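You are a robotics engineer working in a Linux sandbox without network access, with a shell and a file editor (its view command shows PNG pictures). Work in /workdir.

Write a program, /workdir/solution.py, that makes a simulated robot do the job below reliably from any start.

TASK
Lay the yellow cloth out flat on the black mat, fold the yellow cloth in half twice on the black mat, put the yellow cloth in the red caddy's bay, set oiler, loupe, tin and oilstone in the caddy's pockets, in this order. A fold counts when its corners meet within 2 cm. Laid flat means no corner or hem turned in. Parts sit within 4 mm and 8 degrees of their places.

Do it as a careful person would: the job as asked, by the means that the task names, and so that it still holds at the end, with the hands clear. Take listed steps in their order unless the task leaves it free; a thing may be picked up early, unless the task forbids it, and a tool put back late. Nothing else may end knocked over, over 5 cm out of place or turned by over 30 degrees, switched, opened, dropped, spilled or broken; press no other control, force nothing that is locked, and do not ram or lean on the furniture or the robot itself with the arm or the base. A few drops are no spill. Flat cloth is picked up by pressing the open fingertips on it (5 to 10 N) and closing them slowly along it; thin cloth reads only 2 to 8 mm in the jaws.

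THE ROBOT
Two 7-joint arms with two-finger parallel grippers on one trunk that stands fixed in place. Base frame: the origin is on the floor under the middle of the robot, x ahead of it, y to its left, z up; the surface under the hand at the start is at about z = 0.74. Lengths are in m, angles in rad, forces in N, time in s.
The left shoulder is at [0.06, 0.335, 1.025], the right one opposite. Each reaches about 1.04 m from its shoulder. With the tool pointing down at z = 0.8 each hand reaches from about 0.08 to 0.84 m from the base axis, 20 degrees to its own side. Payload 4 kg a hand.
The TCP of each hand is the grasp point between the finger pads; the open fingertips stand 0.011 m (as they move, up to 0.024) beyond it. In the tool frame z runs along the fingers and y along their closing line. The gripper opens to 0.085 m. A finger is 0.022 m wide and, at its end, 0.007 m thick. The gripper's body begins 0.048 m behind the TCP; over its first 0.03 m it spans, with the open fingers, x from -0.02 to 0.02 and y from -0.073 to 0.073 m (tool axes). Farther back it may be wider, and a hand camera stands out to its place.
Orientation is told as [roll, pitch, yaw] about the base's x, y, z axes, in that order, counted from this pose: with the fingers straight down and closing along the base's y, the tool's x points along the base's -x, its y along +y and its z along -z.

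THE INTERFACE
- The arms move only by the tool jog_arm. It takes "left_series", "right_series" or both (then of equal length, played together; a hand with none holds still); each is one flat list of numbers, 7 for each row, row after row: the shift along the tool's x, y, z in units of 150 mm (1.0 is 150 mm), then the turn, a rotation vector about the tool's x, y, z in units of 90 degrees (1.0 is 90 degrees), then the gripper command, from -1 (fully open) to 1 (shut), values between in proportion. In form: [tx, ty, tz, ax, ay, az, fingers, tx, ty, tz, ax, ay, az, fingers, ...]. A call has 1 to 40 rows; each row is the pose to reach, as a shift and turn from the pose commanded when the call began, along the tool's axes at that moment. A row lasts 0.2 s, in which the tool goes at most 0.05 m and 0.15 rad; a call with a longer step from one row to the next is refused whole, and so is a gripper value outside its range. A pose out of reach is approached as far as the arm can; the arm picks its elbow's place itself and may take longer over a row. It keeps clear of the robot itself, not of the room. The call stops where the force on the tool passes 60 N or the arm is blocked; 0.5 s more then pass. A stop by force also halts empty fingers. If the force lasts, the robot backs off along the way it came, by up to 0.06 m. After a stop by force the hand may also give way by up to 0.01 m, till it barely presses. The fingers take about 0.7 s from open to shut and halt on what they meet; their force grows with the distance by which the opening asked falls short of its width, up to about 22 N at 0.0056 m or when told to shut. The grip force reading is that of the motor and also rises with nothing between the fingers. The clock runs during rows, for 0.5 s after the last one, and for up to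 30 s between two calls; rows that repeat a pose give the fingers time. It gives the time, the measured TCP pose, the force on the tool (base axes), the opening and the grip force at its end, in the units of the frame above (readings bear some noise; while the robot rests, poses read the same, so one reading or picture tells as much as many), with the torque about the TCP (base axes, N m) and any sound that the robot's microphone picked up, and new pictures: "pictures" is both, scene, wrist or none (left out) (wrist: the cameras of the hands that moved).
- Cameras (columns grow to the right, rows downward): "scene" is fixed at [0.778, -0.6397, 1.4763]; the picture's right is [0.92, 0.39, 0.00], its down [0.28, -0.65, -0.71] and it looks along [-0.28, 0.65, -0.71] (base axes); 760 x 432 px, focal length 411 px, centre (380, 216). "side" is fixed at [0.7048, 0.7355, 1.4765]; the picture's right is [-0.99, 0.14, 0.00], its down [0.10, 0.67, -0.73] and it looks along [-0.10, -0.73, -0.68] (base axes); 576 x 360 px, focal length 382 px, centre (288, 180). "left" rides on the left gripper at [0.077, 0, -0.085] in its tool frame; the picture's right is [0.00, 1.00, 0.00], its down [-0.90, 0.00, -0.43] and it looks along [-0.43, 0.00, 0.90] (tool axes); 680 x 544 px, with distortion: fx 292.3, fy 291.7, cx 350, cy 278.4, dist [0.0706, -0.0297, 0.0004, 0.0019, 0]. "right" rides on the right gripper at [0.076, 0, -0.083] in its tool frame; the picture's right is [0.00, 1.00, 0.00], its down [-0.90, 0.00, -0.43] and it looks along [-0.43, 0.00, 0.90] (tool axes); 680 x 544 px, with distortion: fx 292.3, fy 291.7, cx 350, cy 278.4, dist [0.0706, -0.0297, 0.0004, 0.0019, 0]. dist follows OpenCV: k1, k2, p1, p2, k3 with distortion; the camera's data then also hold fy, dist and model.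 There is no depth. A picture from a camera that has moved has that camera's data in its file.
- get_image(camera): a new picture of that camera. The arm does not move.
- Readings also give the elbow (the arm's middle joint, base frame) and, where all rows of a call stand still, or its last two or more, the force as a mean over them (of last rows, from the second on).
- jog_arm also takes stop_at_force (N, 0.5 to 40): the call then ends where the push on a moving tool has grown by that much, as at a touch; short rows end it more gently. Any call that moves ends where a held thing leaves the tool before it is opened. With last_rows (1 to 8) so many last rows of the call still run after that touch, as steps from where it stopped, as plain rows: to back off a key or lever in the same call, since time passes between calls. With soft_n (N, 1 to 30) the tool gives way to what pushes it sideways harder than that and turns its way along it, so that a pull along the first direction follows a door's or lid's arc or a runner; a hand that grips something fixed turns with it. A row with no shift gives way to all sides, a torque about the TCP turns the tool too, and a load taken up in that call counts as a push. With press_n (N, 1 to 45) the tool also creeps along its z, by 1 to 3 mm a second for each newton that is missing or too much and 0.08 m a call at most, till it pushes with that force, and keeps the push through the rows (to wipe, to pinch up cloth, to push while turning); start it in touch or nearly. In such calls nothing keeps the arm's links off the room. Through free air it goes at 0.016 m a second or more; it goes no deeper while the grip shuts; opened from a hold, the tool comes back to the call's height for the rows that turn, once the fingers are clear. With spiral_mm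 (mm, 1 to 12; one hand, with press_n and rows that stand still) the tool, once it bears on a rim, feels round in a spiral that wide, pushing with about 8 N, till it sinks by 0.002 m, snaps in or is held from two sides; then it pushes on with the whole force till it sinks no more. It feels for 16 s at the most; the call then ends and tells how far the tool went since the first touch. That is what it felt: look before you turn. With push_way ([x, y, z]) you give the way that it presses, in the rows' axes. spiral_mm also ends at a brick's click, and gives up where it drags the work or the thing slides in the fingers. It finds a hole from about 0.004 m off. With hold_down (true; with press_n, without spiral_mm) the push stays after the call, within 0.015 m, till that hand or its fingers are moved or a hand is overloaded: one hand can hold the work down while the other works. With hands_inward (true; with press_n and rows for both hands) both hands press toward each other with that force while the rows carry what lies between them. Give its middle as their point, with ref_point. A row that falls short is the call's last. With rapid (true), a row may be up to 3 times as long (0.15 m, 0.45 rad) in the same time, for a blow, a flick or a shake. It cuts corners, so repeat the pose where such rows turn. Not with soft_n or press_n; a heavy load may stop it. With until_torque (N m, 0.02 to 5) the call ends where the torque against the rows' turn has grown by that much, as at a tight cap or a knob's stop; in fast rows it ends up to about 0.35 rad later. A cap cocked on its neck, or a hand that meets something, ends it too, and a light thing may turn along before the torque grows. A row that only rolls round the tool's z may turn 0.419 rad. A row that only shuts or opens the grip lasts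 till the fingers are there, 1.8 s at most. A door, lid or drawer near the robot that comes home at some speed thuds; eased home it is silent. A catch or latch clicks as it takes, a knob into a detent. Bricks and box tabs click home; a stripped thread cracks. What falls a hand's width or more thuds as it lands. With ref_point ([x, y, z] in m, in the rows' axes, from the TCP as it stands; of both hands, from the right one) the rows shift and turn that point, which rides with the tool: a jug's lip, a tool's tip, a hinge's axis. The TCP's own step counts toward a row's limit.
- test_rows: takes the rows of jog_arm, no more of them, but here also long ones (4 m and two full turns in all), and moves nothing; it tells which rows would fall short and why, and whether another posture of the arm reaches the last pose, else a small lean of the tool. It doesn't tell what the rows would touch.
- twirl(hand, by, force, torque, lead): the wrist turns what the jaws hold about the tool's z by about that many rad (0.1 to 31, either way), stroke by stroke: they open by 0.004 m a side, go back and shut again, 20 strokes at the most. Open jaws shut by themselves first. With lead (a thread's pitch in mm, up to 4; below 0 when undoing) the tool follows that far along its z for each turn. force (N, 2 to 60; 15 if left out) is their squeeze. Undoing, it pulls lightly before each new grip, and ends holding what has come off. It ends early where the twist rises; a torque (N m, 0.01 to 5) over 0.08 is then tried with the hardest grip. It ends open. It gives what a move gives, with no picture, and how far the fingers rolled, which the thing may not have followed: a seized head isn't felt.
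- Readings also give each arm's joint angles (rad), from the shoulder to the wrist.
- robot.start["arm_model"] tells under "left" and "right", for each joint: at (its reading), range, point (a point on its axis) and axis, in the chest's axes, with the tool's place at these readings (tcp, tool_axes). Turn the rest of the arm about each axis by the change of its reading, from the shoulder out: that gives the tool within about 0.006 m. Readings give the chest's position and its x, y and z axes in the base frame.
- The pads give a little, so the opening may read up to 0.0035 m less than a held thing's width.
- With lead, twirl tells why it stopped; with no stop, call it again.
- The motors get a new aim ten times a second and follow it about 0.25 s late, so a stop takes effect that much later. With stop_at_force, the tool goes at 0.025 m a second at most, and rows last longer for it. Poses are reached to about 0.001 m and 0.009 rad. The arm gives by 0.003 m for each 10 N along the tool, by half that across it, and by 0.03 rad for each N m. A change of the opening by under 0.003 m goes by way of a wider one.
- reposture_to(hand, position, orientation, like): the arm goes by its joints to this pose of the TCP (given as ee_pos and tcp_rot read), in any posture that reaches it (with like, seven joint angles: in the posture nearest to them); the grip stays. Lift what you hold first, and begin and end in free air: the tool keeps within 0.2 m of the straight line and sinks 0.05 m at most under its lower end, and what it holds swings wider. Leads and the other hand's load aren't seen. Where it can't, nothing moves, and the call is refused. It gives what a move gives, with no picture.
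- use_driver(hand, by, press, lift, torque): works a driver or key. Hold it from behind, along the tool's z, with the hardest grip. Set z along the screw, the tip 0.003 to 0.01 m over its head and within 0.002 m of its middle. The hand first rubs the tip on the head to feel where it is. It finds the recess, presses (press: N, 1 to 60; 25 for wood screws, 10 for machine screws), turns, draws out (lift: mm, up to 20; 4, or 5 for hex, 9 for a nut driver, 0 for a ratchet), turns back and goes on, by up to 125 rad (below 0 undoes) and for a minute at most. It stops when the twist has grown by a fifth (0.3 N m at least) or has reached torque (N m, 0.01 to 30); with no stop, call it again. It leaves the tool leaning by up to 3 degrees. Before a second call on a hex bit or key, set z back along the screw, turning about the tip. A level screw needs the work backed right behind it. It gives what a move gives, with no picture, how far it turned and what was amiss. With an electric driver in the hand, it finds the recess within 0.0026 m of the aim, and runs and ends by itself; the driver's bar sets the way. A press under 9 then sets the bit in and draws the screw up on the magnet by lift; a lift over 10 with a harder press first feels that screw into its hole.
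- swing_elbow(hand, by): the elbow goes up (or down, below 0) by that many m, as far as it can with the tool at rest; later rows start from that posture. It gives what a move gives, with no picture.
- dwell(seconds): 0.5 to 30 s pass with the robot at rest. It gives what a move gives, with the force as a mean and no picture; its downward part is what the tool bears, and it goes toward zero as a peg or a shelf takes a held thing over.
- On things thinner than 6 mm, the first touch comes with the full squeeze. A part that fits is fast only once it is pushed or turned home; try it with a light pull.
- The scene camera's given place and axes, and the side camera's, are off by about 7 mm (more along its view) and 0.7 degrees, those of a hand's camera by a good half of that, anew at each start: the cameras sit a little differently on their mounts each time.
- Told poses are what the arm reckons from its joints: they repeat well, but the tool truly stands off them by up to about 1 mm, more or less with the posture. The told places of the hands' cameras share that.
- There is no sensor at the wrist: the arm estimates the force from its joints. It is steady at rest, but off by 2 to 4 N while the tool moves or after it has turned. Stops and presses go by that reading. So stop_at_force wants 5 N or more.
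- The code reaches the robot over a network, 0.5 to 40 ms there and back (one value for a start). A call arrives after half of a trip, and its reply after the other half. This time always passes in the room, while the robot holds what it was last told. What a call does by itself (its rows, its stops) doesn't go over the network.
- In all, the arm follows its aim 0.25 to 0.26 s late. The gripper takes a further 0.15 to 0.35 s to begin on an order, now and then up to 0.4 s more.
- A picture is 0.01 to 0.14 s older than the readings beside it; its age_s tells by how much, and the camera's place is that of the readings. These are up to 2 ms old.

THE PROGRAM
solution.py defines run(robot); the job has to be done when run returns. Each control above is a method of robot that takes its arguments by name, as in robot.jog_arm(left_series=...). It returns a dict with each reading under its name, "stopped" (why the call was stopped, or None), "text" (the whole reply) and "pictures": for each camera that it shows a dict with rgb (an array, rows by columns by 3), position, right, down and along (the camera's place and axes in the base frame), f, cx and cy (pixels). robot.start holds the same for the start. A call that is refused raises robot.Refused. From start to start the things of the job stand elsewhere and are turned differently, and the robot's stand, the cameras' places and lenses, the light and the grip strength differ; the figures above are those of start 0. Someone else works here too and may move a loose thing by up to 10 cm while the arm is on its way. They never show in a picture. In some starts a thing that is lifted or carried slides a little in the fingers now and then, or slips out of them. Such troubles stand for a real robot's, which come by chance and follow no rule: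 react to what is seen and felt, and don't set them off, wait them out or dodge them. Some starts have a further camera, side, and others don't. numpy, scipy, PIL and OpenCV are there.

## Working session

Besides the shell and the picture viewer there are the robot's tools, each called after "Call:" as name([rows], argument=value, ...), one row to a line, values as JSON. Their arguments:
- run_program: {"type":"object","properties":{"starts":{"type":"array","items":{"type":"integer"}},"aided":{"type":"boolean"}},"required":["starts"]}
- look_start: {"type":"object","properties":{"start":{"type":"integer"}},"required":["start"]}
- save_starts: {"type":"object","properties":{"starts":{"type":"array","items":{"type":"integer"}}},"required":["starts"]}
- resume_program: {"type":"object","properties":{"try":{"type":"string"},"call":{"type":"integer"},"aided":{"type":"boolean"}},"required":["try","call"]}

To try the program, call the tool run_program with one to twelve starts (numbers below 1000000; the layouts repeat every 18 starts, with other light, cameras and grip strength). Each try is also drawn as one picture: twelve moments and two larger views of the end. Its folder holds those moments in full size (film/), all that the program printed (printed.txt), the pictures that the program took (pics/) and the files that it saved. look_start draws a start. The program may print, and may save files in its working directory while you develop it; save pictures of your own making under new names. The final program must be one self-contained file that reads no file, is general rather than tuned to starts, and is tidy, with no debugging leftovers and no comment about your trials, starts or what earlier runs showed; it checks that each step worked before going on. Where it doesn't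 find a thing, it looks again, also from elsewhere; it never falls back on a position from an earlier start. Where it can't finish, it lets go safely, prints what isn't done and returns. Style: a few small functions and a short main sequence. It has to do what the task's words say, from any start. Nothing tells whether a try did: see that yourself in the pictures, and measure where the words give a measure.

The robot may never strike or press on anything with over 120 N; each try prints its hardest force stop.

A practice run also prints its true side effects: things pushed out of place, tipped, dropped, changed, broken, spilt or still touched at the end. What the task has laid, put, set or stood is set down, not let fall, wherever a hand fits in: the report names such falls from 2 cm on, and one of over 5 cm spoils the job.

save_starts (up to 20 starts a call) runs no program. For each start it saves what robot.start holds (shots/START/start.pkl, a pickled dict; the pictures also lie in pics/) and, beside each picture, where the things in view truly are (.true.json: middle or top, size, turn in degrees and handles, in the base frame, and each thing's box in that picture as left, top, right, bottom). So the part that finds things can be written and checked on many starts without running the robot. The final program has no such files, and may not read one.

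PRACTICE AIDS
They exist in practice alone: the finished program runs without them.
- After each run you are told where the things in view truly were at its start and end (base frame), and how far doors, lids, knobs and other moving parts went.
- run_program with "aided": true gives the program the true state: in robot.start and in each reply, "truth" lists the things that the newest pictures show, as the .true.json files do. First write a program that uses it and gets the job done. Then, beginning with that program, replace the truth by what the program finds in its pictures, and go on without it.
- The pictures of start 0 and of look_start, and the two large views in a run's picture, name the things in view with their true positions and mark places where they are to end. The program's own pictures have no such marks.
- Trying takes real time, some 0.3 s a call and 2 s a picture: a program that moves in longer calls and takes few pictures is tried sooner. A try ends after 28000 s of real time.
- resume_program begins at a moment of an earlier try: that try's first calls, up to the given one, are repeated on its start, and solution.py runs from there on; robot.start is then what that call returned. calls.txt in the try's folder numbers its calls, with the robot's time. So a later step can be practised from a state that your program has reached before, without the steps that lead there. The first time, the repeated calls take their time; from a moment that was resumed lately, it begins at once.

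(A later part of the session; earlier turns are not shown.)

```bash
cd /workdir; cat dev/d_cloth.py
```

```text
# ---------------------------------------------------------------- seeing the cloth

def resampled(outline, step=0.002):
    closed = ndimage.gaussian_filter1d(outline, 1.5, axis=0, mode="wrap")
    closed = np.vstack([closed, closed[:1]])
    run = np.concatenate([[0], np.cumsum(np.linalg.norm(np.diff(closed, axis=0), axis=1))])
    ticks = np.arange(0, run[-1], step)
    return np.stack([np.interp(ticks, run, closed[:, k]) for k in (0, 1)], 1)


def spot_cloth(view):
    """The outline of the broadest yellow patch, a point every 2 mm, or None."""
    plan = Plan(view.ground(view.centre, MAT_Z)[0], 0.45, MAT_Z + 0.002, 0.001)
    mask = np.uint8(view.sample(plan.points, view.mask(YELLOW)) > 0.5)
    broad = cv2.distanceTransform(mask, cv2.DIST_L2, 3) * plan.step
    if broad.max() < 0.016:
        return None
    labels = cv2.connectedComponents(mask)[1]
    outline = resampled(plan.outlines(labels == labels.flat[broad.argmax()])[0])
    LAST[:] = [view, outline]  #DBG
    return outline


def openness(outline):
    return area(outline) / HEMS.prod()


def depth_in(outline, point):
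    return cv2.pointPolygonTest(np.float32(outline), tuple(map(float, point)), True)


def on_mat(mat, outline, margin=0.004):
    return np.abs(to_frame(mat, outline)).max() < MAT_SIDE / 2 - margin


def corners_of(outline):
    """The four corners of a roughly oblong outline: near right, far right, far left, near left."""
    frame = box_of(outline)[0]
    local = to_frame([*frame[:2], wrap(frame[2], np.pi / 2)], outline)
    return outline[np.argmax(local @ np.array([[-1, 1, 1, -1], [-1, -1, 1, 1]]), axis=0)]


def sides_of(outline):
    """The distances from corner to corner: right, far, left and near side."""
    corners = corners_of(outline)
    return np.linalg.norm(corners - np.roll(corners, -1, 0), axis=1)


def lies_flat(mat, outline):
    """Whether the whole cloth shows, each hem at its full length."""
    short = min(np.max(np.tile(hems, 2) - sides_of(outline)) for hems in (HEMS, HEMS[::-1]))
    dbg("FLAT?", round(openness(outline), 3), sides_of(outline).round(3), on_mat(mat, outline))  #DBG
    return on_mat(mat, outline) and openness(outline) > 0.97 and short < 0.009


class Tip:
    """A point of the cloth's outline, with the outline's inner angle there and the way inward."""

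    def __init__(self, outline, index, arm=8):
        self.outline, self.index, self.point = outline, index, outline[index]
        start = bearing(outline[(index + arm) % len(outline)] - self.point)
        self.angle = (bearing(outline[index - arm] - self.point) - start) % (2 * np.pi)
        self.inward, self.depth = start + self.angle / 2, 0.008


def tips_of(outline, widest=2.4):
    """The outline's tips; two that lie close together are approached askew, so that a pinch takes only one."""
    tips = [Tip(outline, index) for index in range(len(outline))]
    least = ndimage.minimum_filter1d([tip.angle for tip in tips], 17, mode="wrap")
    tips = [tip for tip, angle in zip(tips, least) if tip.angle == angle < widest]
    for first, second in zip(tips, tips[1:] + tips[:1]):
        close = np.linalg.norm(first.point - second.point) < 0.042
        if close and depth_in(outline, (first.point + second.point) / 2) < -0.003:
            first.inward, second.inward = first.inward - 0.6, second.inward + 0.6
            first.depth = second.depth = 0.004
    return tips


def hem_doubt(first, second):
    """How little the outline from one tip on to the next looks like a whole hem with two clean corners."""
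    run = np.roll(first.outline, -first.index, 0)[:(second.index - first.index) % len(first.outline)]
    chord = second.point - first.point
    bulge = np.abs((run - first.point) @ leftward(unit(chord))).max()
    length = np.linalg.norm(chord) + 0.003
    misfit = max(HEMS[0] - length, 0) / 0.02 + max(length - HEMS[1], 0) / 0.006
    skew = sum(max((tip.angle - 1.75) / 0.25, (1.5 - tip.angle) / 0.6, 0) ** 2 for tip in (first, second))
    return misfit ** 2 + (bulge / 0.018) ** 2 + skew


def pairs_to_try(outline, held):
    """Pairs of tips to lift the cloth by, best first: likely hems, then tips that lie far apart."""
    ranked, opened = [], openness(outline) > 0.6
    for first, second in itertools.permutations(tips_of(outline), 2):
        length = np.linalg.norm(first.point - second.point)
        again = sum(any(np.linalg.norm(tip.point - xy) < 0.06 for xy in held) for tip in (first, second))
        doubt = hem_doubt(first, second) + (2 * again if opened else 20 * (again == 2) + 5 * (len(held) == 1))
        if doubt < (40 if opened else 9):
            ranked.append((doubt - 40, True, (first, second)))
        if first.angle < second.angle and length > 0.19:
            ranked.append((20 - 30 * length + 20 * (again == 2) + max(first.angle, 1.7) + max(second.angle, 1.7), False, (first, second)))
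    return sorted(ranked, key=lambda entry: entry[0])


# ---------------------------------------------------------------- handling the cloth

# The cloth is lifted to `hang` plus `over`, turned by `turn`, and drawn down over `run` along `way` to `end`.
Lay = namedtuple("Lay", "end way run hang turn over", defaults=[0.0])


def finger_reach(gap):
    """How far the fingertips stand beyond the TCP."""
    return 0.025 - 2.4 * max(gap - 0.012, 0) ** 2


def tips_at(p):
    return p[:3] + finger_reach(p[6]) * tool_axes(p)[:, 2]


def regapped(p, gap):
    """The pose with another gap and the fingertips as far out as before."""
    place = tips_at(p) - finger_reach(gap) * tool_axes(p)[:, 2]
    return pose(place, place[2], p[3], gap, p[4:6])


def tips_pose(xy, z, heading, gap, lean):
    """The pose with the fingertips at xy and their lowest edge at z."""
    p = pose(xy, z, heading, gap, lean)
    axes = tool_axes(p)
    p[:3] -= finger_reach(gap) * axes[:, 2]
    p[2] += np.abs(axes[2, :2]) @ [0.011, 0.007 + gap / 2]
    return p


def on_tips(hand, xy, z, heading, gap, way=None, lean=(0.0, 0.0)):
    """The same, with as much added lean, outward or along `way`, as reach requires."""
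    way = direction(outward(hand, xy)) if way is None else way
    for more in np.arange(0, 1.5, 0.02):
        p = tips_pose(xy, z, heading, gap, lean + more * way)
        if reachable(hand, p):
            break
    return p


def level_pinch(hand, xy, heading, gap, turn=0.0, lean=0.0):
    """A pose with both fingertips level on the cloth, the wrist free to turn on by `turn`."""
    out = outward(hand, xy)
    twist = wrap(heading - out, np.pi)
    way = direction(out + twist)
    p = on_tips(hand, xy, MAT_Z, out + wrap(twist + turn / 2, np.pi) - turn / 2, gap, way, lean * way)
    return on_tips(hand, xy + way * min(0.04 * np.linalg.norm(p[4:6]), 0.008), MAT_Z, p[3], gap, way, lean * way)


def tip_pinch(hand, tip, deeper=0.0, turn=0.0, gap=PINCH_GAP):
    """A pose with a finger on either side of a tip, turned off that as little as reach allows."""
    out, spot = outward(hand, tip.point), tip.point + (tip.depth + deeper) * direction(tip.inward)
    for heading in out + wrap(tip.inward - out, np.pi) * np.linspace(1, 0, 11):
        p = level_pinch(hand, spot, heading, gap + 2 * deeper, turn)
        if np.linalg.norm(p[4:6]) < 0.55:
            break
    return p


def feasible(stations, obstacles):
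    """Whether the hands can take each of these sets of poses, clear of each other and of the things about."""
    for poses in stations:
        for hand, p in poses.items():
            too_flat = p[2] < MAT_Z + 0.05 and np.linalg.norm(p[4:6]) > MAX_LEAN
            if too_flat or not reachable(hand, p) or stretch(hand, p) < ARM_FOLDED or clearance(body(hand, p), obstacles) < 0.002:
                return False
        if len(poses) == 2 and arms_apart(poses) < 0.008:
            return False
    return True


def carry(rig, stations, **options):
    return rig.move({hand: [poses[hand] for poses in stations] for hand in stations[0]}, **options)


def raised(poses, dz, gap=None):
    return {hand: changed(p, dz=dz, gap=gap) if dz < 0.04 else leaned(hand, changed(p, dz=dz, gap=gap))
            for hand, p in poses.items()}


def middle_of(poses):
    return np.mean([tips_at(p)[:2] for p in poses.values()], axis=0)


def moved(poses, place, turn, height):
    """The poses shifted and turned as one, so that the middle of their fingertips is at this place."""
    return {hand: on_tips(hand, from_frame([*place, turn], tips_at(p)[:2] - middle_of(poses)),
                          MAT_Z + height, p[3] + turn, p[6]) for hand, p in poses.items()}


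def lay_stations(poses, lay):
    """The way up until the cloth hangs free, and the slanting way down that draws it out."""
    start, top = lay.end - lay.run * lay.way, lay.hang + lay.over
    up = [moved(poses, middle_of(poses), 0, part * top) for part in (0.5, 1)]
    up += [moved(poses, start + part * (middle_of(poses) - start), (1 - part) * lay.turn, top) for part in (0.5, 0)]
    down = [moved(poses, start + part * lay.run * lay.way, lay.turn, height * lay.hang + 0.003)
            for part, height in ((0, 1), (0.33, 0.76), (0.9, 0.1), (1, 0))]
    return up, down


def holding(rig, hands):
    return [hand for hand in hands if 0.0005 < rig.gap(hand) < 0.016]


def touch_down(rig, poses):
    """Bring the open fingertips down to the cloth; false if they meet something under it."""
    rig.travel({**{other(hand): aside(other(hand), p) for hand, p in poses.items()}, **raised(poses, 0.12)})
    carry(rig, [raised(poses, 0.055)], speed=0.12)
    return carry(rig, [raised(poses, dz) for dz in (0.03, 0.006)], stop_at_force=10)


def downward(rig, hands):
    """Straight down, in the tools' axes."""
    return unit(-sum(tool_axes(rig.pose(hand))[2] for hand in hands)).tolist()


def shut_along(rig, poses):
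    """Press the fingertips down and shut them slowly; false if cloth that springs off a finger cuts that short."""
    rows, count = {}, int(max(map(rig.gap, poses)) / 0.0035) + 2
    for hand, p in poses.items():
        p = changed(p, rig.pose(hand)[2] - regapped(p, rig.gap(hand))[2])
        rows[hand] = [regapped(p, gap) for gap in np.pad(np.linspace(rig.gap(hand), 0, count), 2, "edge")]
    return rig.play(rows, press_n=9, push_way=downward(rig, poses))


def rise(rig, hands, *heights, gap=None, **options):
    return carry(rig, [raised(rig.poses(hands), dz, gap) for dz in heights], **options)


def pinch(rig, poses):
    """Press the open fingertips on the cloth, shut them along it and lift a little; true if all hands hold it."""
    if touch_down(rig, poses) and any(shut_along(rig, poses) for _ in range(12)) and holding(rig, poses) == list(poses):
        rise(rig, poses, 0.022, gap=0, speed=0.04)
        if holding(rig, poses) == list(poses):
            return True
    dbg("PINCH FAILED")  #DBG
    let_go(rig, poses)
    return False


def let_go(rig, hands):
    """Open and rise; gives the places of the fingertips."""
    poses = rig.poses(hands)
    gap = max([PINCH_GAP] + [rig.gap(hand) + 0.008 for hand in hands if rig.grip[hand] == 0])
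    carry(rig, [raised(poses, 0, gap)])
    carry(rig, [raised(poses, dz, gap) for dz in (0.015, 0.035, 0.12)])
    return [tips_at(p)[:2] for p in poses.values()]


def lay_out(rig, mat, hands, stations, speed):
    """Lay the held cloth down and let go; a hand that is left holding it alone trails it over the mat."""
    up, down = stations
    if not (carry(rig, up, speed=speed, hold=2) and carry(rig, down, speed=speed)):
        dbg("SLIP", rig.state["stopped"])  #DBG
        if len(hands) == 2 and len(holding(rig, hands)) == 1:
            return trail(rig, mat, *holding(rig, hands))
    return let_go(rig, hands)


def side_of(mat):
    """1 if the mat lies to the left, else -1."""
    return 1 if nearest_hand(mat) == "left" else -1


def trail(rig, mat, hand):
    """Let the cloth hang from one hand and lay it down along the mat's diagonal."""
    way = direction(mat[2] + side_of(mat) * np.pi / 4)
    way, run = (way, 0.44) if hand == nearest_hand(mat) else (-way, 0.25)
    end, p = mat[:2] + 0.17 * way, rig.pose(hand)
    rig.go(other(hand), max((aside(other(hand), xy) for xy in (p, end, end - run * way)), key=lambda q: abs(q[1])))
    return lay_out(rig, mat, [hand], lay_stations({hand: p}, Lay(end, way, run, 0.39, outward(hand, end) - p[3], 0.12)), 0.21)


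# ---------------------------------------------------------------- spreading

def plan_drape(bench, tips, is_hem, deeper):
    """Pinch poses at two tips and the lay that is to follow, or None if the hands cannot do it."""
    mat, plans = bench.mat, []
    for left, right in (tips, tips[::-1]):
        line = left.point - right.point
        if is_hem:
            body_beyond = (left.outline.mean(0) - right.point) @ leftward(line) < 0
            way, run = direction(mat[2]) * (-1 if body_beyond else 1), 0.35
            end = from_frame(mat, [-0.17 if body_beyond else 0.135, -0.025 * side_of(mat)])
        else:
            way, run = direction(mat[2] - side_of(mat) * np.pi / 4), 0.29
            end = mat[:2] + 0.03 * way
        across = bearing(leftward(way)) % np.pi
        poses = {hand: tip_pinch(hand, tip, deeper, wrap(across - bearing(line))) for hand, tip in zip(HANDS, (left, right))}
        lay = Lay(end, way, run, 0.315, wrap(across - bearing(tips_at(poses["left"]) - tips_at(poses["right"]))))
        if abs(lay.turn) < 2.2 and feasible(sum(lay_stations(poses, lay), [poses, raised(poses, 0.12)]), bench.obstacles()):
            plans.append((max(np.linalg.norm(p[4:6]) for p in poses.values()) + 0.1 * abs(lay.turn), poses, lay))
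    return min(plans, key=lambda plan: plan[0])[1:] if plans else None


def drape(bench, outline, held, deeper):
    """Let the cloth hang between both hands and lay it out; gives where they let go, None without a fit pair of tips."""
    rig = bench.rig
    for cost, is_hem, tips in pairs_to_try(outline, held)[:10]:
        plan = plan_drape(bench, tips, is_hem, deeper)
        dbg("PAIR", round(cost, 2), is_hem, [(np.round(t.point, 3).tolist(), round(t.angle, 2)) for t in tips], plan is not None)  #DBG
        if plan:
            poses, lay = plan
            dbg_cloth(f"{'hem' if is_hem else 'far'} {cost + 40 * is_hem:.1f}", bench, poses)  #DBG
            return lay_out(rig, bench.mat, HANDS, lay_stations(rig.poses(), lay), 0.18) if pinch(rig, poses) else []
    return None


def shake_out(bench, outline, held, misses):
    """Pinch an outlying tip and trail the cloth over the mat by it; gives where the hand let go."""
    away, plans = np.mean(held or outline, axis=0), []
    for hand in (nearest_hand(bench.mat), other(nearest_hand(bench.mat))):
        for tip in sorted(tips_of(outline, np.pi), key=lambda tip: 0.04 * tip.angle - np.linalg.norm(tip.point - away)):
            poses = {hand: tip_pinch(hand, tip, 0.004 * (misses % 3))}
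            if feasible([poses], bench.obstacles() + [0, 0, 0, 0.008]):
                plans.append(poses)
    if not plans:
        raise Failure("no hand can get at the cloth")
    poses = plans[misses % len(plans)]
    dbg_cloth("one", bench, poses)  #DBG
    return trail(bench.rig, bench.mat, *poses) if pinch(bench.rig, poses) else []


def smooth(bench, outline, way):
    """Draw the cloth over the mat by its near (-1) or far (1) corners, which pulls the wrinkles out."""
    rig, mat, corners = bench.rig, bench.mat, corners_of(outline)
    leading = corners[[3, 0] if way < 0 else [2, 1]]
    spots = [corner + 0.036 * unit(corners.mean(0) - corner) for corner in leading]
    poses = {hand: on_tips(hand, spot, MAT_Z, outward(hand, spot), 0.02) for hand, spot in zip(HANDS, spots)}
    turn = wrap(mat[2] + np.pi / 2 - bearing(leading[0] - leading[1]))
    dbg_cloth(f"drag {way}", bench, poses)  #DBG
    for reach in ((-0.158, -0.145, -0.13) if way < 0 else (0.15, 0.13, 0.11)):
        ends = moved(poses, from_frame(mat, [reach, -0.025 * side_of(mat)]), turn, 0.0)
        if feasible([poses, ends], bench.obstacles()):
            if touch_down(rig, poses):
                carry(rig, [raised(poses, -0.0005)], speed=0.02, hold=1)
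                halfway = moved(poses, (middle_of(poses) + middle_of(ends)) / 2, turn / 2, 0.0)
                carry(rig, [raised(halfway, -0.0005), raised(ends, -0.0005)], speed=0.05)
            rise(rig, HANDS, 0.02, 0.12)
            return


def spread(bench):
    """Work the cloth until it lies flat on the near part of the mat; gives its outline."""
    mat, held, drags, misses = bench.mat, [], 0, 0
    for attempt in range(40):
        outline = bench.see_cloth()
        frame = box_of(outline)[0]
        nearer_half, square_on = to_frame(mat, frame[:2])[0] < -0.015, abs(wrap(frame[2] - mat[2], np.pi / 2)) < 0.3
        if lies_flat(mat, outline) and square_on and (nearer_half or drags == 3):
            return outline
        if openness(outline) > 0.8 and square_on and drags < (2 if nearer_half else 3):
            smooth(bench, outline, 1 if nearer_half else -1)
            held, drags = [], drags + 1
            continue
        stalled = attempt % 6 == 5 and openness(outline) < 0.6 or misses > 2
        ends = drape(bench, outline, held, 0.004 * misses) if on_mat(mat, frame[:2]) and not stalled else None
        if ends is None:
            ends = shake_out(bench, outline, held, misses)
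        if ends and not on_mat(mat, frame[:2]):
            bench.survey()
        if ends:
            held, bench.cloth = ends, mat[:2]
        drags, misses = 0, 0 if ends else misses + 1
    raise Failure("the cloth could not be laid flat")


# ---------------------------------------------------------------- folding

def arranged(wishes, obstacles):
    """Poses for both hands' (xy, z, heading, lean), leaned off that as little as reach and room allow."""
    def poses(more, gap):
        return {hand: tips_pose(xy, z, heading, gap, lean + extra)
                for (hand, (xy, z, heading, lean)), extra in zip(wishes.items(), more.reshape(2, 2))}

    def slack(more):
        opened = poses(more, PINCH_GAP)
        reach = [ARM_REACH - 0.002 - stretch(hand, p) for hand, p in opened.items()]
        room = [clearance(body(hand, p), obstacles) - 0.005 for hand, p in opened.items()]
        return 10 * np.array([arms_apart(opened) - 0.01, *reach, *room])

    best = minimize(lambda more: more @ more, np.zeros(4), constraints={"type": "ineq", "fun": slack},
                    method="SLSQP", options={"maxiter": 25, "ftol": 1e-4})
    return poses(best.x, 0.0)


def end_pinches(corners):
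    """Pinch poses at the near corners of the strip: the left hand at its crease, the right one at its hems."""
    along = bearing(corners[1:3].mean(0) - corners[[0, 3]].mean(0))
    grips = ("left", corners[3], along - np.pi / 4, 0.003), ("right", corners[0], along + np.pi / 4, 0.009)
    return {hand: level_pinch(hand, corner + depth * direction(inward), inward, 0.06, lean=0.7)
            for hand, corner, inward, depth in grips}


def strip_place(bench):
    """The frame where the once-folded cloth is to lie, so that both hands have room at its near end."""
    middle = np.clip(0.02 - bench.mat[1], -0.03, 0.11)
    spots = sorted(itertools.product((-0.025, -0.005, 0.015), np.arange(-0.03, 0.12, 0.02)), key=lambda s: s[0] + abs(s[1] - middle))
    places = [np.array([*from_frame(bench.mat, spot), bench.mat[2]]) for spot in spots]
    corners = np.array([[-1, -1], [1, -1], [1, 1], [-1, 1]]) * [0.158, 0.07]
    return next((place for place in places if feasible([end_pinches(from_frame(place, corners))], bench.obstacles())), places[-1])


def halving_stations(bench, poses):
    """The way up until the halves hang together, a quarter turn, and the way down that lays them out to the left."""
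    def station(xy, share, height, lean):
        frame = [*xy, share * turn]
        return arranged({hand: (from_frame(frame, tips_at(p)[:2] - middle), MAT_Z + height, p[3] + frame[2], lean * way)
                         for hand, p in poses.items()}, bench.obstacles())

    place, middle = strip_place(bench), middle_of(poses)
    way = leftward(direction(place[2]))
    turn = wrap(place[2] - bearing(side_of(bench.mat) * (tips_at(poses["left"]) - tips_at(poses["right"]))))
    start = place[:2] - 0.158 * way
    up = [station(middle, 0, height, 0) for height in (0.08, 0.15)]
    up += [station(middle + share * (start - middle), share, 0.15, 0.3 * share) for share in (0.25, 0.5, 0.75, 1)]
    down = [station(start + run * way, 1, *rest) for run, *rest in ((0, 0.135, 0.3), (0.11, 0.097, 0.4), (0.205, 0.014, 0.4))]
    return up, down


def fold_once(bench, outline):
    """Pinch the middles of the side hems, so that the halves hang together, and lay them down as a strip."""
    corners = corners_of(outline)
    middles = corners[2:].mean(0), corners[:2].mean(0)
    line = unit(middles[0] - middles[1])
    poses = {}
    for hand, middle, side in zip(HANDS, middles, (1, -1)):
        spot = middle - side * (0.012 - depth_in(outline, middle)) * line - 0.002 * leftward(line)
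        poses[hand] = level_pinch(hand, spot, bearing(line), 0.04, -side_of(bench.mat) * np.pi / 2)
    dbg_cloth("fold1", bench, poses)  #DBG
    if feasible([poses], bench.obstacles()) and pinch(bench.rig, poses):
        lay_out(bench.rig, bench.mat, HANDS, halving_stations(bench, bench.rig.poses()), 0.1)


def rolled_over(poses, way, share, places, height, gap=0.0):
    """The hands that hold the strip's end, at these places and turned over along `way` by this share."""
    axis, result = at_height(leftward(way), 0.0), {}
    for hand, xy in places.items():
        axes = tool_axes(poses[hand])
        side = np.sign(axis @ axes[:, 2])
        splay = Rotation.from_rotvec(0.5 * share * side * unit(np.cross(axes[:, 2], axis)))
        roll = Rotation.from_euler("z", 0.8 * share ** 2 * side)
        turned = Rotation.from_rotvec(1.05 * share * axis) * splay * Rotation.from_matrix(axes) * roll
        heading, lean = attitude(turned.as_matrix(), poses[hand][3])
        result[hand] = on_tips(hand, xy, MAT_Z + height, heading, gap, way, lean)
    return result


def far_corners(rig, way):
    """The corners at the strip's lying end, each seen from the hand on its side; None if they do not show."""
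    outlines = [spot_cloth(rig.picture(hand)) for hand in HANDS]
    if any(outline is None for outline in outlines):
        return None
    return np.array([outline[np.argmax(outline @ (way + side * leftward(way)))] for outline, side in zip(outlines, (0.7, -0.7))])


def slacken(rig, poses, way, ends):
    """Bring the hands closer until the hem between them no longer pulls; gives their places."""
    def pull():
        return np.subtract(rig.state["right_ft_force"], rig.state["left_ft_force"])[:2] @ leftward(way) / 2

    for _ in range(5):
        before, ends = pull(), ends + np.outer([-0.002, 0.002], leftward(way))
        carry(rig, [rolled_over(poses, way, 1, dict(zip(HANDS, ends)), 0.04)])
        dbg("PULL", before, pull())  #DBG
        if before - pull() < 1:
            break
    return ends


def lay_over(rig, poses, way, far):
    """Carry the lifted end of the strip over to these far corners and let go, first of the crease, then of the hems."""
    across, starts = leftward(way), np.array([tips_at(rig.pose(hand))[:2] for hand in HANDS])
    half = (tips_at(poses["left"]) - tips_at(poses["right"]))[:2] / 2 + 0.3 * ((far[0] - far[1]) @ way) * way
    ends = far.mean(0) - 0.035 * way + 0.002 * across + np.outer([1, -1], half)
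    arc = (0.5, 0.75, 0.11), (0.9, 1, 0.06), (1, 1, 0.04)
    if carry(rig, [rolled_over(poses, way, share, dict(zip(HANDS, starts + part * (ends - starts))), height)
                   for part, share, height in arc], speed=0.07):
        places = {"left": slacken(rig, poses, way, ends)[0], "right": far[1] - 0.029 * way + 0.029 * across}
        for hand, xy in places.items():
            carry(rig, [rolled_over(poses, way, 1, {hand: xy}, 0.04, gap) for gap in (0, 0, 0, 0.008, 0.018, 0.035)], speed=0.04)
        carry(rig, [{hand: changed(rig.pose(hand), 0.02, side * across) for hand, side in zip(HANDS, (0.03, -0.03))}], speed=0.05)


def fold_again(bench, outline):
    """Lift the strip's near end, which draws the strip within reach, and lay that end on the other."""
    rig, corners = bench.rig, corners_of(outline)
    poses, way = end_pinches(corners), unit(corners[1:3].mean(0) - corners[[0, 3]].mean(0))
    dbg_cloth("fold2", bench, poses)  #DBG
    if not (feasible([poses], bench.obstacles()) and pinch(rig, poses)):
        return
    poses = rig.poses()
    starts = np.array([tips_at(p)[:2] for p in poses.values()]) + np.outer([0.003, -0.003], leftward(way))
    drawn = starts - (to_frame(bench.mat, starts.mean(0))[0] + 0.228) * way
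    lift = [rolled_over(poses, way, share, dict(zip(HANDS, places)), height)
            for share, places, height in ((0.15, starts, 0.06), (0.4, drawn, 0.15))]
    far = far_corners(rig, way) if carry(rig, lift, speed=0.07) else None
    dbg_held("far", far)  #DBG
    if far is not None:
        lay_over(rig, poses, way, far)
    let_go(rig, HANDS)


def is_strip(mat, outline):
    """Whether the cloth lies folded once, corner on corner."""
    sides = sides_of(outline)
    dbg("STRIP?", round(openness(outline), 3), sides.round(3), box_of(outline)[1].round(3))  #DBG
    return on_mat(mat, outline) and sides[::2].min() > HEMS[0] - 0.02 and np.all(np.abs(sides[1::2] - 0.13) < 0.025)


def is_packet(outline):
    """Whether the cloth lies folded twice, corner on corner."""
    sides = box_of(outline)[1]
    dbg("PACKET?", round(openness(outline), 3), sides_of(outline).round(3), sides.round(3))  #DBG
    return 0.2 < openness(outline) < 0.3 and sides.max() < 0.175


def in_bay(caddy, outline):
    return np.all(np.abs(to_frame(caddy, outline) - BAY) < BAY_SIDES / 2)


def stow(bench, outline):
    """Take the folded cloth by its four corners together and draw it over the rim into the bay."""
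    rig, corners, hand = bench.rig, corners_of(outline), nearest_hand(bench.caddy)
    tip = Tip(outline, np.linalg.norm(outline - corners[1], axis=1).argmin(), 40)
    poses = {hand: tip_pinch(hand, tip, 0.005, gap=0.06)}
    dbg_cloth("stow", bench, poses)  #DBG
    if not (feasible([poses], bench.obstacles()) and pinch(rig, poses)):
        return
    route = [(-0.03, 0.19, 0.06, 0), (-0.06, 0.11, 0.07, 0), (-0.04, 0, 0.06, 0), (0.03, -0.065, 0.035, 0)]
    route += [(0.06, -0.075, 0.008, gap) for gap in (0, 0.012, 0.022, 0.036)]
    p, begun = poses[hand], to_frame(bench.caddy, tip.point)[1]
    rig.go(hand, *[on_tips(hand, from_frame(bench.caddy, BAY + [x, y]), MAT_Z + height, p[3], gap)
                   for x, y, height, gap in route if y < max(begun, -0.06)], speed=0.08)
    bench.cloth = let_go(rig, poses)[0] + 0.09 * direction(tip.inward)


def put_cloth_away(bench):
    """Spread, fold and stow the cloth, beginning anew whenever a step does not come out right."""
    steps = (("lay the cloth flat", None, lambda outline: lies_flat(bench.mat, outline)),
             ("fold the cloth", fold_once, lambda outline: is_strip(bench.mat, outline)),
             ("fold the cloth again", fold_again, lambda outline: is_packet(outline) and on_mat(bench.mat, outline, 0)),
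             ("put the cloth in the bay", stow, lambda outline: is_packet(outline) and in_bay(bench.caddy, outline)))
    for _ in range(1):
        outline = spread(bench)
        for _, step, worked in steps[1:]:
            step(bench, outline)
            outline = bench.see_cloth()
            if not worked(outline):
                break
        else:
            dbg_cloth("end", bench)  #DBG
            return
    dbg_cloth("bad", bench)  #DBG
    raise Failure("the cloth could not be folded and stowed")
```

```bash
cd /workdir; cat dev/c_vision.py dev/e_parts.py
```

```text
# ---------------------------------------------------------------- pictures

class View:
    """A picture with its camera; `mount` corrects the camera's turn and place in its own axes, `gain` its colours."""

    def __init__(self, data, mount=(0.0,) * 6, gain=1.0):
        told = Rotation.from_matrix(np.array([data["right"], data["down"], data["along"]], float).T)
        self.data = data
        self.rgb = np.float32(np.asarray(data["rgb"]) * gain)
        self.axes = (told * Rotation.from_rotvec(mount[:3])).as_matrix()
        self.eye = np.asarray(data["position"], float) + told.apply(mount[3:])
        self.focal = np.array([data["f"], data.get("fy", data["f"])])
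        self.centre = np.array([data["cx"], data["cy"]]) - 0.5
        self.dist = np.asarray(data.get("dist", np.zeros(5)), float)

    def pixels(self, points):
        local = (np.asarray(points) - self.eye) @ self.axes
        x, y = np.moveaxis(local[..., :2] / np.maximum(local[..., 2:], 1e-3), -1, 0)
        k1, k2, p1, p2, k3 = self.dist
        r2 = np.minimum(x * x + y * y, 2.6)
        gain = 1 + r2 * (k1 + r2 * (k2 + r2 * k3))
        bent = np.stack([x * gain + p2 * r2, y * gain + p1 * r2], -1)
        bent += np.stack([x, y], -1) * np.clip(2 * (p1 * y + p2 * x), -0.1, 0.1)[..., None]
        return bent * self.focal + self.centre

    def ground(self, pixels, z):
        """Where the rays through these pixels meet the level z."""
        bent = (np.asarray(pixels, float).reshape(-1, 1, 2) - self.centre) / self.focal
        rays = at_height(cv2.undistortPoints(bent, np.eye(3), self.dist)[:, 0], 1.0) @ self.axes.T
        return self.eye[:2] + rays[:, :2] * ((z - self.eye[2]) / rays[:, 2])[:, None]

    def sample(self, points, image=None):
        """The picture's values at a two-dimensional array of points; zero outside the picture."""
        image = self.rgb if image is None else image
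        where = np.clip(self.pixels(points), -9, 9999).astype(np.float32)
        return cv2.remap(image.astype(np.float32), where, None, cv2.INTER_LINEAR)

    def mask(self, colour):
        """Where the picture has this colour, given as ranges of hue, saturation and brightness."""
        (hue_from, hue_to), (pale, deep), (dark, bright) = colour
        hue, sat, val = np.moveaxis(cv2.cvtColor(cv2.GaussianBlur(self.rgb, (0, 0), 0.6), cv2.COLOR_RGB2HSV), -1, 0)
        return ((hue - hue_from) % 360 <= hue_to - hue_from) & (pale <= sat) & (sat <= deep) & (dark <= val) & (val < bright)


class Plan:
    """A square grid on a level plane, to see pictures as from straight above."""

    def __init__(self, middle, half, z, step):
        self.origin, self.step = np.asarray(middle[:2]) - half, step
        ticks = np.arange(int(2 * half / step) + 1) * step
        self.points = at_height(np.stack(np.meshgrid(ticks, ticks), -1) + self.origin, z)

    def outlines(self, mask):
        """The outlines of the mask's patches, largest first, counter-clockwise, in metres."""
        found = cv2.findContours(mask.astype(np.uint8), cv2.RETR_LIST, cv2.CHAIN_APPROX_NONE)[0]
        found = sorted((c for c in found if cv2.contourArea(c, True) < -8), key=cv2.contourArea, reverse=True)
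        return [c[::-1, 0] * self.step + self.origin for c in found]


def area(outline):
    return cv2.contourArea(np.float32(outline))


def box_of(outline):
    """The smallest rectangle round an outline: its frame and its two sides."""
    middle, sides, angle = cv2.minAreaRect(np.float32(outline))
    return np.array([*middle, np.radians(angle)]), np.array(sides)


def viewpoint(hand, target, distance, twist, gap):
    """A pose from which the hand's camera sees the target clear of the fingers."""
    way = outward(hand, target)
    for lean in np.arange(0, 1.2, 0.03):
        p = pose(target, MAT_Z, way + twist, gap, lean * direction(way))
        p[:3] -= tool_axes(p) @ [0.077 - 0.12 * distance, 0, distance - 0.085]
        if reachable(hand, p):
            break
    return p


def look(rig, hand, target, distance, twist=0.0):
    """A picture of the target from this hand, the other hand standing back."""
    gap = FULL_GAP if rig.grip[hand] else 0.0
    rig.travel({hand: viewpoint(hand, target[:2], distance, twist, gap), other(hand): aside(other(hand), target)})
    return rig.picture(hand)


def search(rig, name, spot, near, distance):
    """What `spot` finds in a picture of the place; failing that, in wider pictures from round about."""
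    for shift in (None, (0, 0), (0, -0.22), (0, 0.22), (-0.15, 0), (0.15, 0)):
        target = np.clip(near[:2] + (shift or 0), [0.3, -0.8], [0.8, 0.6])
        found = spot(look(rig, nearest_hand(target), target, 0.56 if shift else distance))
        if found is not None:
            return found
    raise Failure(f"the {name} was not found")


def aside(hand, target):
    """A waiting pose between the target and the hand's rest, clear of the other hand and of its view."""
    side = 1 if hand == "left" else -1
    place = np.array([0.45, side * max(side * target[1] + 0.36, 0.05)])
    return pose(place, 1.0, outward(hand, place), FULL_GAP)


# ---------------------------------------------------------------- the mat

def spot_mat(view):
    """The rough frame of the dark square in a picture, or None."""
    plan = Plan((0.6, 0.0), 1.0, MAT_Z, 0.005)
    light = cv2.GaussianBlur(view.sample(plan.points).max(-1), (0, 0), 0.8)
    best, best_fill = None, 0.8
    for level in range(30, 150, 8):
        dark = cv2.morphologyEx(np.uint8((light < level) & (light > 0)), cv2.MORPH_OPEN, np.ones((7, 7)))
        for outline in plan.outlines(dark)[:6]:
            frame, sides = box_of(outline)
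            fill = area(outline) / sides.prod() - np.abs(sides - MAT_SIDE).max()
            if np.abs(sides - MAT_SIDE).max() < 0.03 and fill > best_fill:
                best, best_fill = np.array([*frame[:2], wrap(frame[2], np.pi / 2)]), fill
    return best


def steepest(values, blur):
    """For each row of samples, the fractional index of its steepest rise, and that rise."""
    rise = ndimage.gaussian_filter1d(values, blur, axis=1, order=1, mode="nearest")
    rows, best = np.arange(len(rise)), rise[:, 1:-1].argmax(1) + 1
    before, peak, after = (rise[rows, best + k] for k in (-1, 0, 1))
    return best + np.clip((after - before) / (4 * peak - 2 * before - 2 * after + 1e-9), -0.5, 0.5), peak


def mat_edge_pixels(view, mat, span):
    """For each side of the mat, the pixels where dark turns to light within `span` of it."""
    across = MAT_SIDE / 2 + np.arange(-span, span, 0.0005)
    along = np.linspace(-0.47, 0.47, 40) * MAT_SIDE
    sides = []
    for side in range(4):
        frame = mat + [0, 0, side * np.pi / 2]
        values = view.sample(at_height(from_frame(frame, np.stack(np.meshgrid(across, along), -1)), MAT_Z))[..., 1]
        edge = np.stack([across[0] + 0.0005 * steepest(values, 4)[0], along], 1)
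        pixels = view.pixels(at_height(from_frame(frame, edge), MAT_Z))
        clear = (values.min(1) > 3) & (values[:, -3:].sum(1) > 1.4 * values[:, :3].sum(1))
        sides.append(pixels[clear & (pixels[:, 1] < FINGER_ROW)])
    return sides


def fit_mount(views, mat):
    """The camera's mount correction and the mat's frame that agree best with all views of the mat."""
    def misfit(x):
        errors = [x[:3] * 0.05, x[3:6] * 0.08]
        for view, sides in zip(views, edges):
            view = View(view.data, x[:6])
            for side, pixels in enumerate(sides):
                frame = x[6:] + [0, 0, side * np.pi / 2]
                z = TABLE_Z if to_frame(frame, view.eye[:2])[0] > MAT_SIDE / 2 else MAT_Z
                if len(pixels):
                    errors.append(to_frame(frame, view.ground(pixels, z))[:, 0] - MAT_SIDE / 2)
        return np.concatenate(errors) * 1000

    x = np.concatenate([np.zeros(6), mat])
    for span in (0.035, 0.015, 0.01, 0.01):
        edges = [mat_edge_pixels(View(view.data, x[:6]), x[6:], span) for view in views]
        fit = least_squares(misfit, x, loss="cauchy", f_scale=span * 80, x_scale=0.01)
        x = fit.x
    dbg("mount", np.round(x, 4).tolist(), len(fit.fun), np.median(np.abs(fit.fun)).round(2))  #DBG
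    if np.sum(np.abs(fit.fun) < 1) < 60 * len(views):
        raise Failure("the mat's edges could not be measured")
    return x[:6], x[6:]


def find_mat(rig):
    """Turn the cameras outward and look for the mat, from further places if need be."""
    views = [View(data) for data in rig.robot.start["pictures"].values()]
    rig.move({hand: [rig.pose(hand) * [1, 1, 1, 0.6, 1, 1, 1]] for hand in HANDS})
    rig.travel({hand: rest_pose(hand) for hand in HANDS})
    for hand, y in ((None, 0), ("scene", 0), ("left", 0.2), ("right", -0.2), ("left", 0.5), ("right", -0.5)):
        if hand:
            views = [look(rig, hand, (0.68, y), 0.6) if hand in HANDS else rig.picture(hand)]
        for view in views:
            mat = spot_mat(view)
            if mat is not None:
                return mat
    raise Failure("the black mat was not found")


def calibrate(rig, mat):
    """Learn each hand camera's mount and colour cast from views of the mat; gives the mat's exact frame."""
    for hand in HANDS:
        turn = np.sign(rig.pose(hand)[3] - outward(hand, mat))
        views = [look(rig, hand, mat[:2] + shift, distance, twist * turn) for shift, distance, twist in
                 (((0, 0), 0.46, 1.5), ((-0.02, 0.14), 0.55, 0), ((-0.02, -0.14), 0.42, 0), ((0, 0), 0.46, -1.5))]
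        nearer = spot_mat(views[1])
        mount, mat = fit_mount(views, mat if nearer is None else nearer)
        grey = np.median([view.sample(Plan(mat, 0.14, MAT_Z, 0.005).points) for view in views], axis=(0, 1, 2))
        rig.cameras[hand] = mount, MAT_GREY / grey
    return mat



# ---------------------------------------------------------------- seeing the caddy and the parts

def rim_of(sides):
    """Points round a circle or an oblong, and the outward direction at each."""
    if len(sides) == 1:
        normals = direction(np.arange(48) * np.pi / 24).T
        return normals * sides[0] / 2, normals
    normals = direction(np.arange(48) // 12 * np.pi / 2).T
    along = np.tile(np.linspace(-0.8, 0.8, 12), 4)[:, None]
    return (normals + along * leftward(normals.T).T) * sides / 2, normals


def fit_rim(view, image, frame, rim, z, spans):
    """Move a rim onto the edges where the image rises outward; gives its frame, its oversize and the share that fits."""
    def misfit(x):
        errors = np.sum((to_frame(x[:3], edge) - points) * normals, axis=1) - x[3]
        return 1000 * np.append(errors * (rise > 0), 0.002 * (x[2] - frame[2]))

    points, normals = rim
    x = np.append(frame, 0.0)
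    for span in spans:
        across = np.arange(-span, span, 0.00025)
        probes = from_frame(x[:3], points[:, None] + across[:, None] * normals[:, None])
        index, rise = steepest(view.sample(at_height(probes, z), image), 3)
        edge = from_frame(x[:3], points + (0.00025 * index[:, None] - span) * normals)
        fit = least_squares(misfit, x, loss="cauchy", f_scale=span * 120, x_scale=0.01)
        x = fit.x
    return x[:3], x[3], np.mean((np.abs(fit.fun[:-1]) < 1) & (rise > 0))


def spot_red(view):
    """The outline of the largest red patch, or None."""
    plan = Plan((0.6, 0.0), 1.0, STRIP_Z, 0.003)
    patches = plan.outlines(cv2.morphologyEx(view.sample(plan.points, view.mask(RED)), cv2.MORPH_CLOSE, np.ones((3, 3))) > 0.5)
    return patches[0] if patches and area(patches[0]) > 0.008 else None


def spot_caddy(view):
    """The caddy's frame, with its pockets toward -x, or None."""
    outline = spot_red(view)
    if outline is None or np.abs(np.sort(box_of(outline)[1]) - np.sort(CADDY_SIDES)).max() > 0.025:
        return None
    rims = [(rim_of(part.hole)[0] + part.pocket, rim_of(part.hole)[1]) for part in PARTS]
    fits = [fit_rim(view, view.rgb[..., 0], box_of(outline)[0] + [0, 0, turn], np.hstack(rims), STRIP_Z, (0.008, 0.004, 0.003))
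            for turn in np.arange(4) * np.pi / 2]
    frame = max(fits, key=lambda fit: fit[2])[0]
    dbg("CADDY", frame.round(4), [round(fit[2], 2) for fit in fits])  #DBG
    return np.array([*frame[:2], wrap(frame[2])])


def pocket_of(caddy, part):
    return np.array([*from_frame(caddy, part.pocket), caddy[2]])


def stencils(sides, angle, step):
    """Weights that average over a patch of these sides, and over the band round it."""
    local = to_frame([0, 0, angle], Plan((0, 0), 25.001 * step, 0.0, step).points[..., :2])
    beyond = np.linalg.norm(local, axis=2) - sides[0] / 2 if len(sides) == 1 else (np.abs(local) - np.divide(sides, 2)).max(2)
    return [np.float32(zone / zone.sum()) for zone in (beyond < 0, (beyond > 0.002) & (beyond < 0.012))]


def spot_part(view, part, near, half=0.4):
    """The rough frame of a standing part in a picture, or None."""
    plan = Plan(near, half, TABLE_Z + part.level - 0.003, 0.002)
    colours = np.dstack([view.sample(plan.points, view.mask(colour)) for colour in part.colours])
    angles, scores = np.arange(0, np.pi, np.pi if len(part.sides) == 1 else np.pi / 18), []
    for angle in angles:
        patch, band = stencils(part.sides, angle, plan.step)
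        rarest = np.atleast_3d(cv2.filter2D(colours, -1, patch)).min(2)
        scores.append(np.minimum(cv2.filter2D(colours.max(2), -1, patch), 6 * rarest) - cv2.filter2D(colours[..., 0], -1, band))
    scores = np.array(scores)
    best = np.unravel_index(np.argmax(scores - 0.4 * np.linalg.norm(plan.points[..., :2] - near[:2], axis=2)), scores.shape)
    SCORE[:] = [scores[best], scores]  #DBG
    return np.array([*plan.points[best[1:]][:2], angles[best[0]]]) if scores[best] > 0.55 else None


def measure_part(view, part, near, foot=TABLE_Z):
    """The exact frame of a part that stands at the height `foot` about under the camera, or None."""
    frame = spot_part(view, part, near, 0.06)
    if frame is None:
        return None
    image = np.log(view.rgb.max(2) + 20) if BLACK in part.colours else -np.float32(view.mask(part.colours[0]))
    frame, oversize, share = fit_rim(view, image, frame, rim_of(part.sides), foot + part.level, (0.006, 0.004, 0.003))
    dbg_part("PART", part, frame, oversize, share, view)  #DBG
    return frame if share > 0.6 and abs(oversize) < 0.0015 else None


def measure_pocket(view, part, caddy):
    """The exact frame of the part's empty pocket, or None if it is not there."""
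    frame, oversize, share = fit_rim(view, view.rgb[..., 0], pocket_of(caddy, part), rim_of(part.hole), STRIP_Z, (0.007, 0.004, 0.003))
    dbg("POCKET", part.name, np.round((frame - pocket_of(caddy, part)) * 1000, 1), round(oversize * 1000, 1), round(share, 2))  #DBG
    return frame if share > 0.65 and abs(oversize) < 0.0025 else None


class Bench:
    """Where the mat, the caddy and the parts were last seen."""

    def __init__(self, rig):
        self.rig, self.parts = rig, {}
        self.mat = calibrate(rig, find_mat(rig))
        red = spot_red(rig.picture("scene"))
        self.caddy = self.mat if red is None else red.mean(0)
        self.find_caddy()
        self.survey()
        self.cloth = self.front()

    def see_cloth(self):
        """The cloth's outline, seen from about straight above."""
        for _ in range(3):
            aim, outline = self.cloth, search(self.rig, "cloth", spot_cloth, self.cloth, 0.46)
            self.cloth = box_of(outline)[0][:2]
            if np.linalg.norm(self.cloth - aim) < 0.08:
                break
        return outline

    def find_caddy(self):
        self.caddy = search(self.rig, "caddy", spot_caddy, self.caddy[:2] - [0.04, 0], 0.42)

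    def front(self):
        """The middle of the table between the robot and the caddy."""
        return self.caddy[:2] - [0.26, 0]

    def survey(self):
        view = look(self.rig, nearest_hand(self.front()), self.front(), 0.45)
        for part in PARTS:
            frame = spot_part(view, part, self.parts.get(part, self.front()))
            if frame is not None:
                self.parts[part] = frame
                dbg_part("SEEN", part, frame, 0, SCORE[0], view)  #DBG

    def obstacles(self, but=None):
        """Balls that cover the parts and the caddy's rim."""
        balls = [[*xy, 0.758, 0.012] for xy in from_frame(self.caddy, rim_of(BAY_SIDES + 0.004)[0][::2] + BAY)]
        for part, frame in self.parts.items():
            if part is not but:
                balls += part_balls(part, frame, TABLE_Z)
        return np.array(balls)


def part_balls(part, frame, foot):
    radius, half = part.sides[0] / 2, (part.sides[-1] - part.sides[0]) / 2
    heights = np.arange(part.level - radius * 0.7, 0, -0.025)
    balls = [[*from_frame(frame, [0, y]), foot + z, 1.2 * radius] for y in {-half, 0, half} for z in heights]
    return balls + [[*frame[:2], foot + z, 0.01] for z in np.arange(part.height - 0.008, part.level, -0.015)]


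# ---------------------------------------------------------------- placing the parts

def grip_pose(part, xy, foot, heading, gap=0.0):
    """The hand round a part whose foot is at this place; the camera's side is the high one."""
    p = pose(xy, foot + part.level, heading, gap, part.lean * direction(heading))
    p[:3] -= (finger_reach(part.sides[0]) - part.bite) * tool_axes(p)[:, 2]
    return p


def camera_over(p, xy):
    """The pose shifted so that its camera stands straight over this place."""
    return changed(p, shift=xy[:2] - p[:2] - (tool_axes(p) @ [0.076, 0, -0.083])[:2])


def best_grip(bench, hand, part, frame, headings):
    """Of these headings, the one that is in reach and leaves the most room round the hand."""
    def merit(heading):
        p = grip_pose(part, frame, TABLE_Z, heading, part.sides[0] + 0.012)
        in_reach = all(reachable(hand, q) and stretch(hand, q) > ARM_FOLDED for q in (changed(p, 0.06), camera_over(p, frame)))
        room = min(clearance(body(hand, p), bench.obstacles(part)), 0.015)
        return in_reach + room - 0.003 * abs(heading - outward(hand, frame))

    return max((outward(hand, frame) + wrap(heading - outward(hand, frame)) for heading in headings), key=merit)


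def holds_part(rig, hand, part):
    return rig.grip[hand] == 0 and -0.011 < rig.gap(hand) - part.sides[0] < 0.004


def pick(bench, hand, part):
    """Find the part, look at it from straight above and grip it; true if the hand has it."""
    rig, near = bench.rig, bench.parts.get(part, bench.front())
    frame = bench.parts[part] = search(rig, part.name, lambda view: spot_part(view, part, near), near, 0.36)
    headings = np.arange(-1.5, 1.6, 0.15) + outward(hand, frame) if len(part.sides) == 1 else frame[2] + np.pi * np.array([-0.5, 0.5])
    heading, gap = best_grip(bench, hand, part, frame, headings), part.sides[0] + 0.014
    over = TABLE_Z + max(part.height - part.level + 0.03, 0.07)
    rig.travel({hand: leaned(hand, camera_over(grip_pose(part, frame, TABLE_Z + 0.13, heading, gap), frame)),
                other(hand): aside(other(hand), frame)})
    rig.go(hand, camera_over(grip_pose(part, frame, over, heading, gap), frame), speed=0.15, hold=1)
    exact = measure_part(rig.picture(hand), part, frame)
    if exact is None or np.linalg.norm(exact[:2] - frame[:2]) > 0.015:
        return False
    heading += wrap(exact[2] - frame[2], np.pi)
    rig.go(hand, *[grip_pose(part, exact, foot, heading, gap) for foot in (over, TABLE_Z + 0.04)], speed=0.12)
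    if rig.go(hand, grip_pose(part, exact, TABLE_Z, heading, gap), stop_at_force=7):
        rig.go(hand, grip_pose(part, exact, TABLE_Z, heading))
    if not holds_part(rig, hand, part):
        release(rig, hand, gap)
    return holds_part(rig, hand, part)


def release(rig, hand, gap):
    p = changed(rig.pose(hand), gap=gap)
    rig.go(hand, p)
    back = -0.03 * tool_axes(p)[:, 2]
    rig.go(hand, changed(p, back[2], back[:2]), leaned(hand, changed(p, 0.13, back[:2])), speed=0.12)


def carry_part(bench, hand, part, goal):
    """Lift the part just enough to pass the other things and take it to the goal; true if it is still held."""
    rig, start = bench.rig, bench.rig.pose(hand)
    for z in goal[2] + np.array([0, 0.025, 0.1]):
        path = [leaned(hand, changed(p, z - p[2])) for p in (start, goal)]
        swept = [body(hand, p) for p in np.linspace(*path, 15)]
        swept += [part_balls(part, [*tips_at(p)[:2], p[3] + np.pi / 2], tips_at(p)[2] + part.bite - part.level) for p in np.linspace(*path, 15)]
        if clearance(np.vstack(swept), bench.obstacles(part)) > 0.003:
            break
    rig.go(hand, *path, goal, speed=0.12, hold=1)
    return holds_part(rig, hand, part)


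def over_pocket(bench, hand, part):
    """Carry the part to the caddy and measure its pocket; gives the pose that seats it, or None."""
    rig, pocket = bench.rig, pocket_of(bench.caddy, part)
    headings = [part.heading] if part.lean else [side * part.heading + turn for side in (-1, 1) for turn in (0, np.pi)]
    heading = best_grip(bench, hand, part, pocket, pocket[2] + np.array(headings))
    if not carry_part(bench, hand, part, camera_over(grip_pose(part, pocket, STRIP_Z + 0.022, heading), pocket)):
        return None
    exact = measure_pocket(rig.picture(hand), part, bench.caddy)
    if exact is None:
        return None
    bench.caddy[:2] += (exact - pocket)[:2]
    return grip_pose(part, exact, FLOOR_Z, heading)


def seat(rig, hand, part, seated):
    """Lower the part into its pocket, feeling round for it if it meets the rim; true if it went in."""
    rig.go(hand, changed(seated, rig.pose(hand)[2] - seated[2]), speed=0.1)
    rig.go(hand, changed(seated, 0.02), changed(seated, -0.001), speed=0.015, stop_at_force=6)
    if holds_part(rig, hand, part) and rig.pose(hand)[2] > seated[2] + 0.005:
        rig.play({hand: [rig.pose(hand)] * 5}, press_n=8, spiral_mm=5, push_way=downward(rig, [hand]))
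    return rig.pose(hand)[2] < seated[2] + 0.011


def put_back(bench, hand, part, picked):
    """Stand the part where it was taken from."""
    if carry_part(bench, hand, part, changed(picked, 0.045)):
        bench.rig.go(hand, changed(picked, -0.002), stop_at_force=6)


def sits(bench, hand, part):
    """Whether the part is seen upright at the bottom of its pocket."""
    pocket = pocket_of(bench.caddy, part)
    p = camera_over(pose(pocket, 0.9, outward(hand, pocket), FULL_GAP), pocket)
    bench.rig.travel({hand: leaned(hand, p), other(hand): aside(other(hand), pocket)})
    frame = measure_part(bench.rig.picture(hand), part, pocket, FLOOR_Z)
    askew = frame is None or (len(part.sides) == 2 and abs(wrap(frame[2] - pocket[2], np.pi)) > 0.1)
    return not askew and np.linalg.norm(frame[:2] - pocket[:2]) < 0.004


def set_part(bench, part):
    """Set a part in its pocket."""
    rig, hand = bench.rig, nearest_hand(bench.caddy)
    for _ in range(6):
        if not pick(bench, hand, part):
            continue
        picked = rig.pose(hand)
        seated = over_pocket(bench, hand, part)
        if (seated is None or not seat(rig, hand, part, seated)) and holds_part(rig, hand, part):
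            put_back(bench, hand, part, picked)
        release(rig, hand, part.sides[0] + 0.005)
        if sits(bench, hand, part):
            bench.parts[part] = pocket_of(bench.caddy, part)
            return
        bench.find_caddy()
    raise Failure(f"the {part.name} does not sit in its pocket")
SCORE = []  #DBG
```

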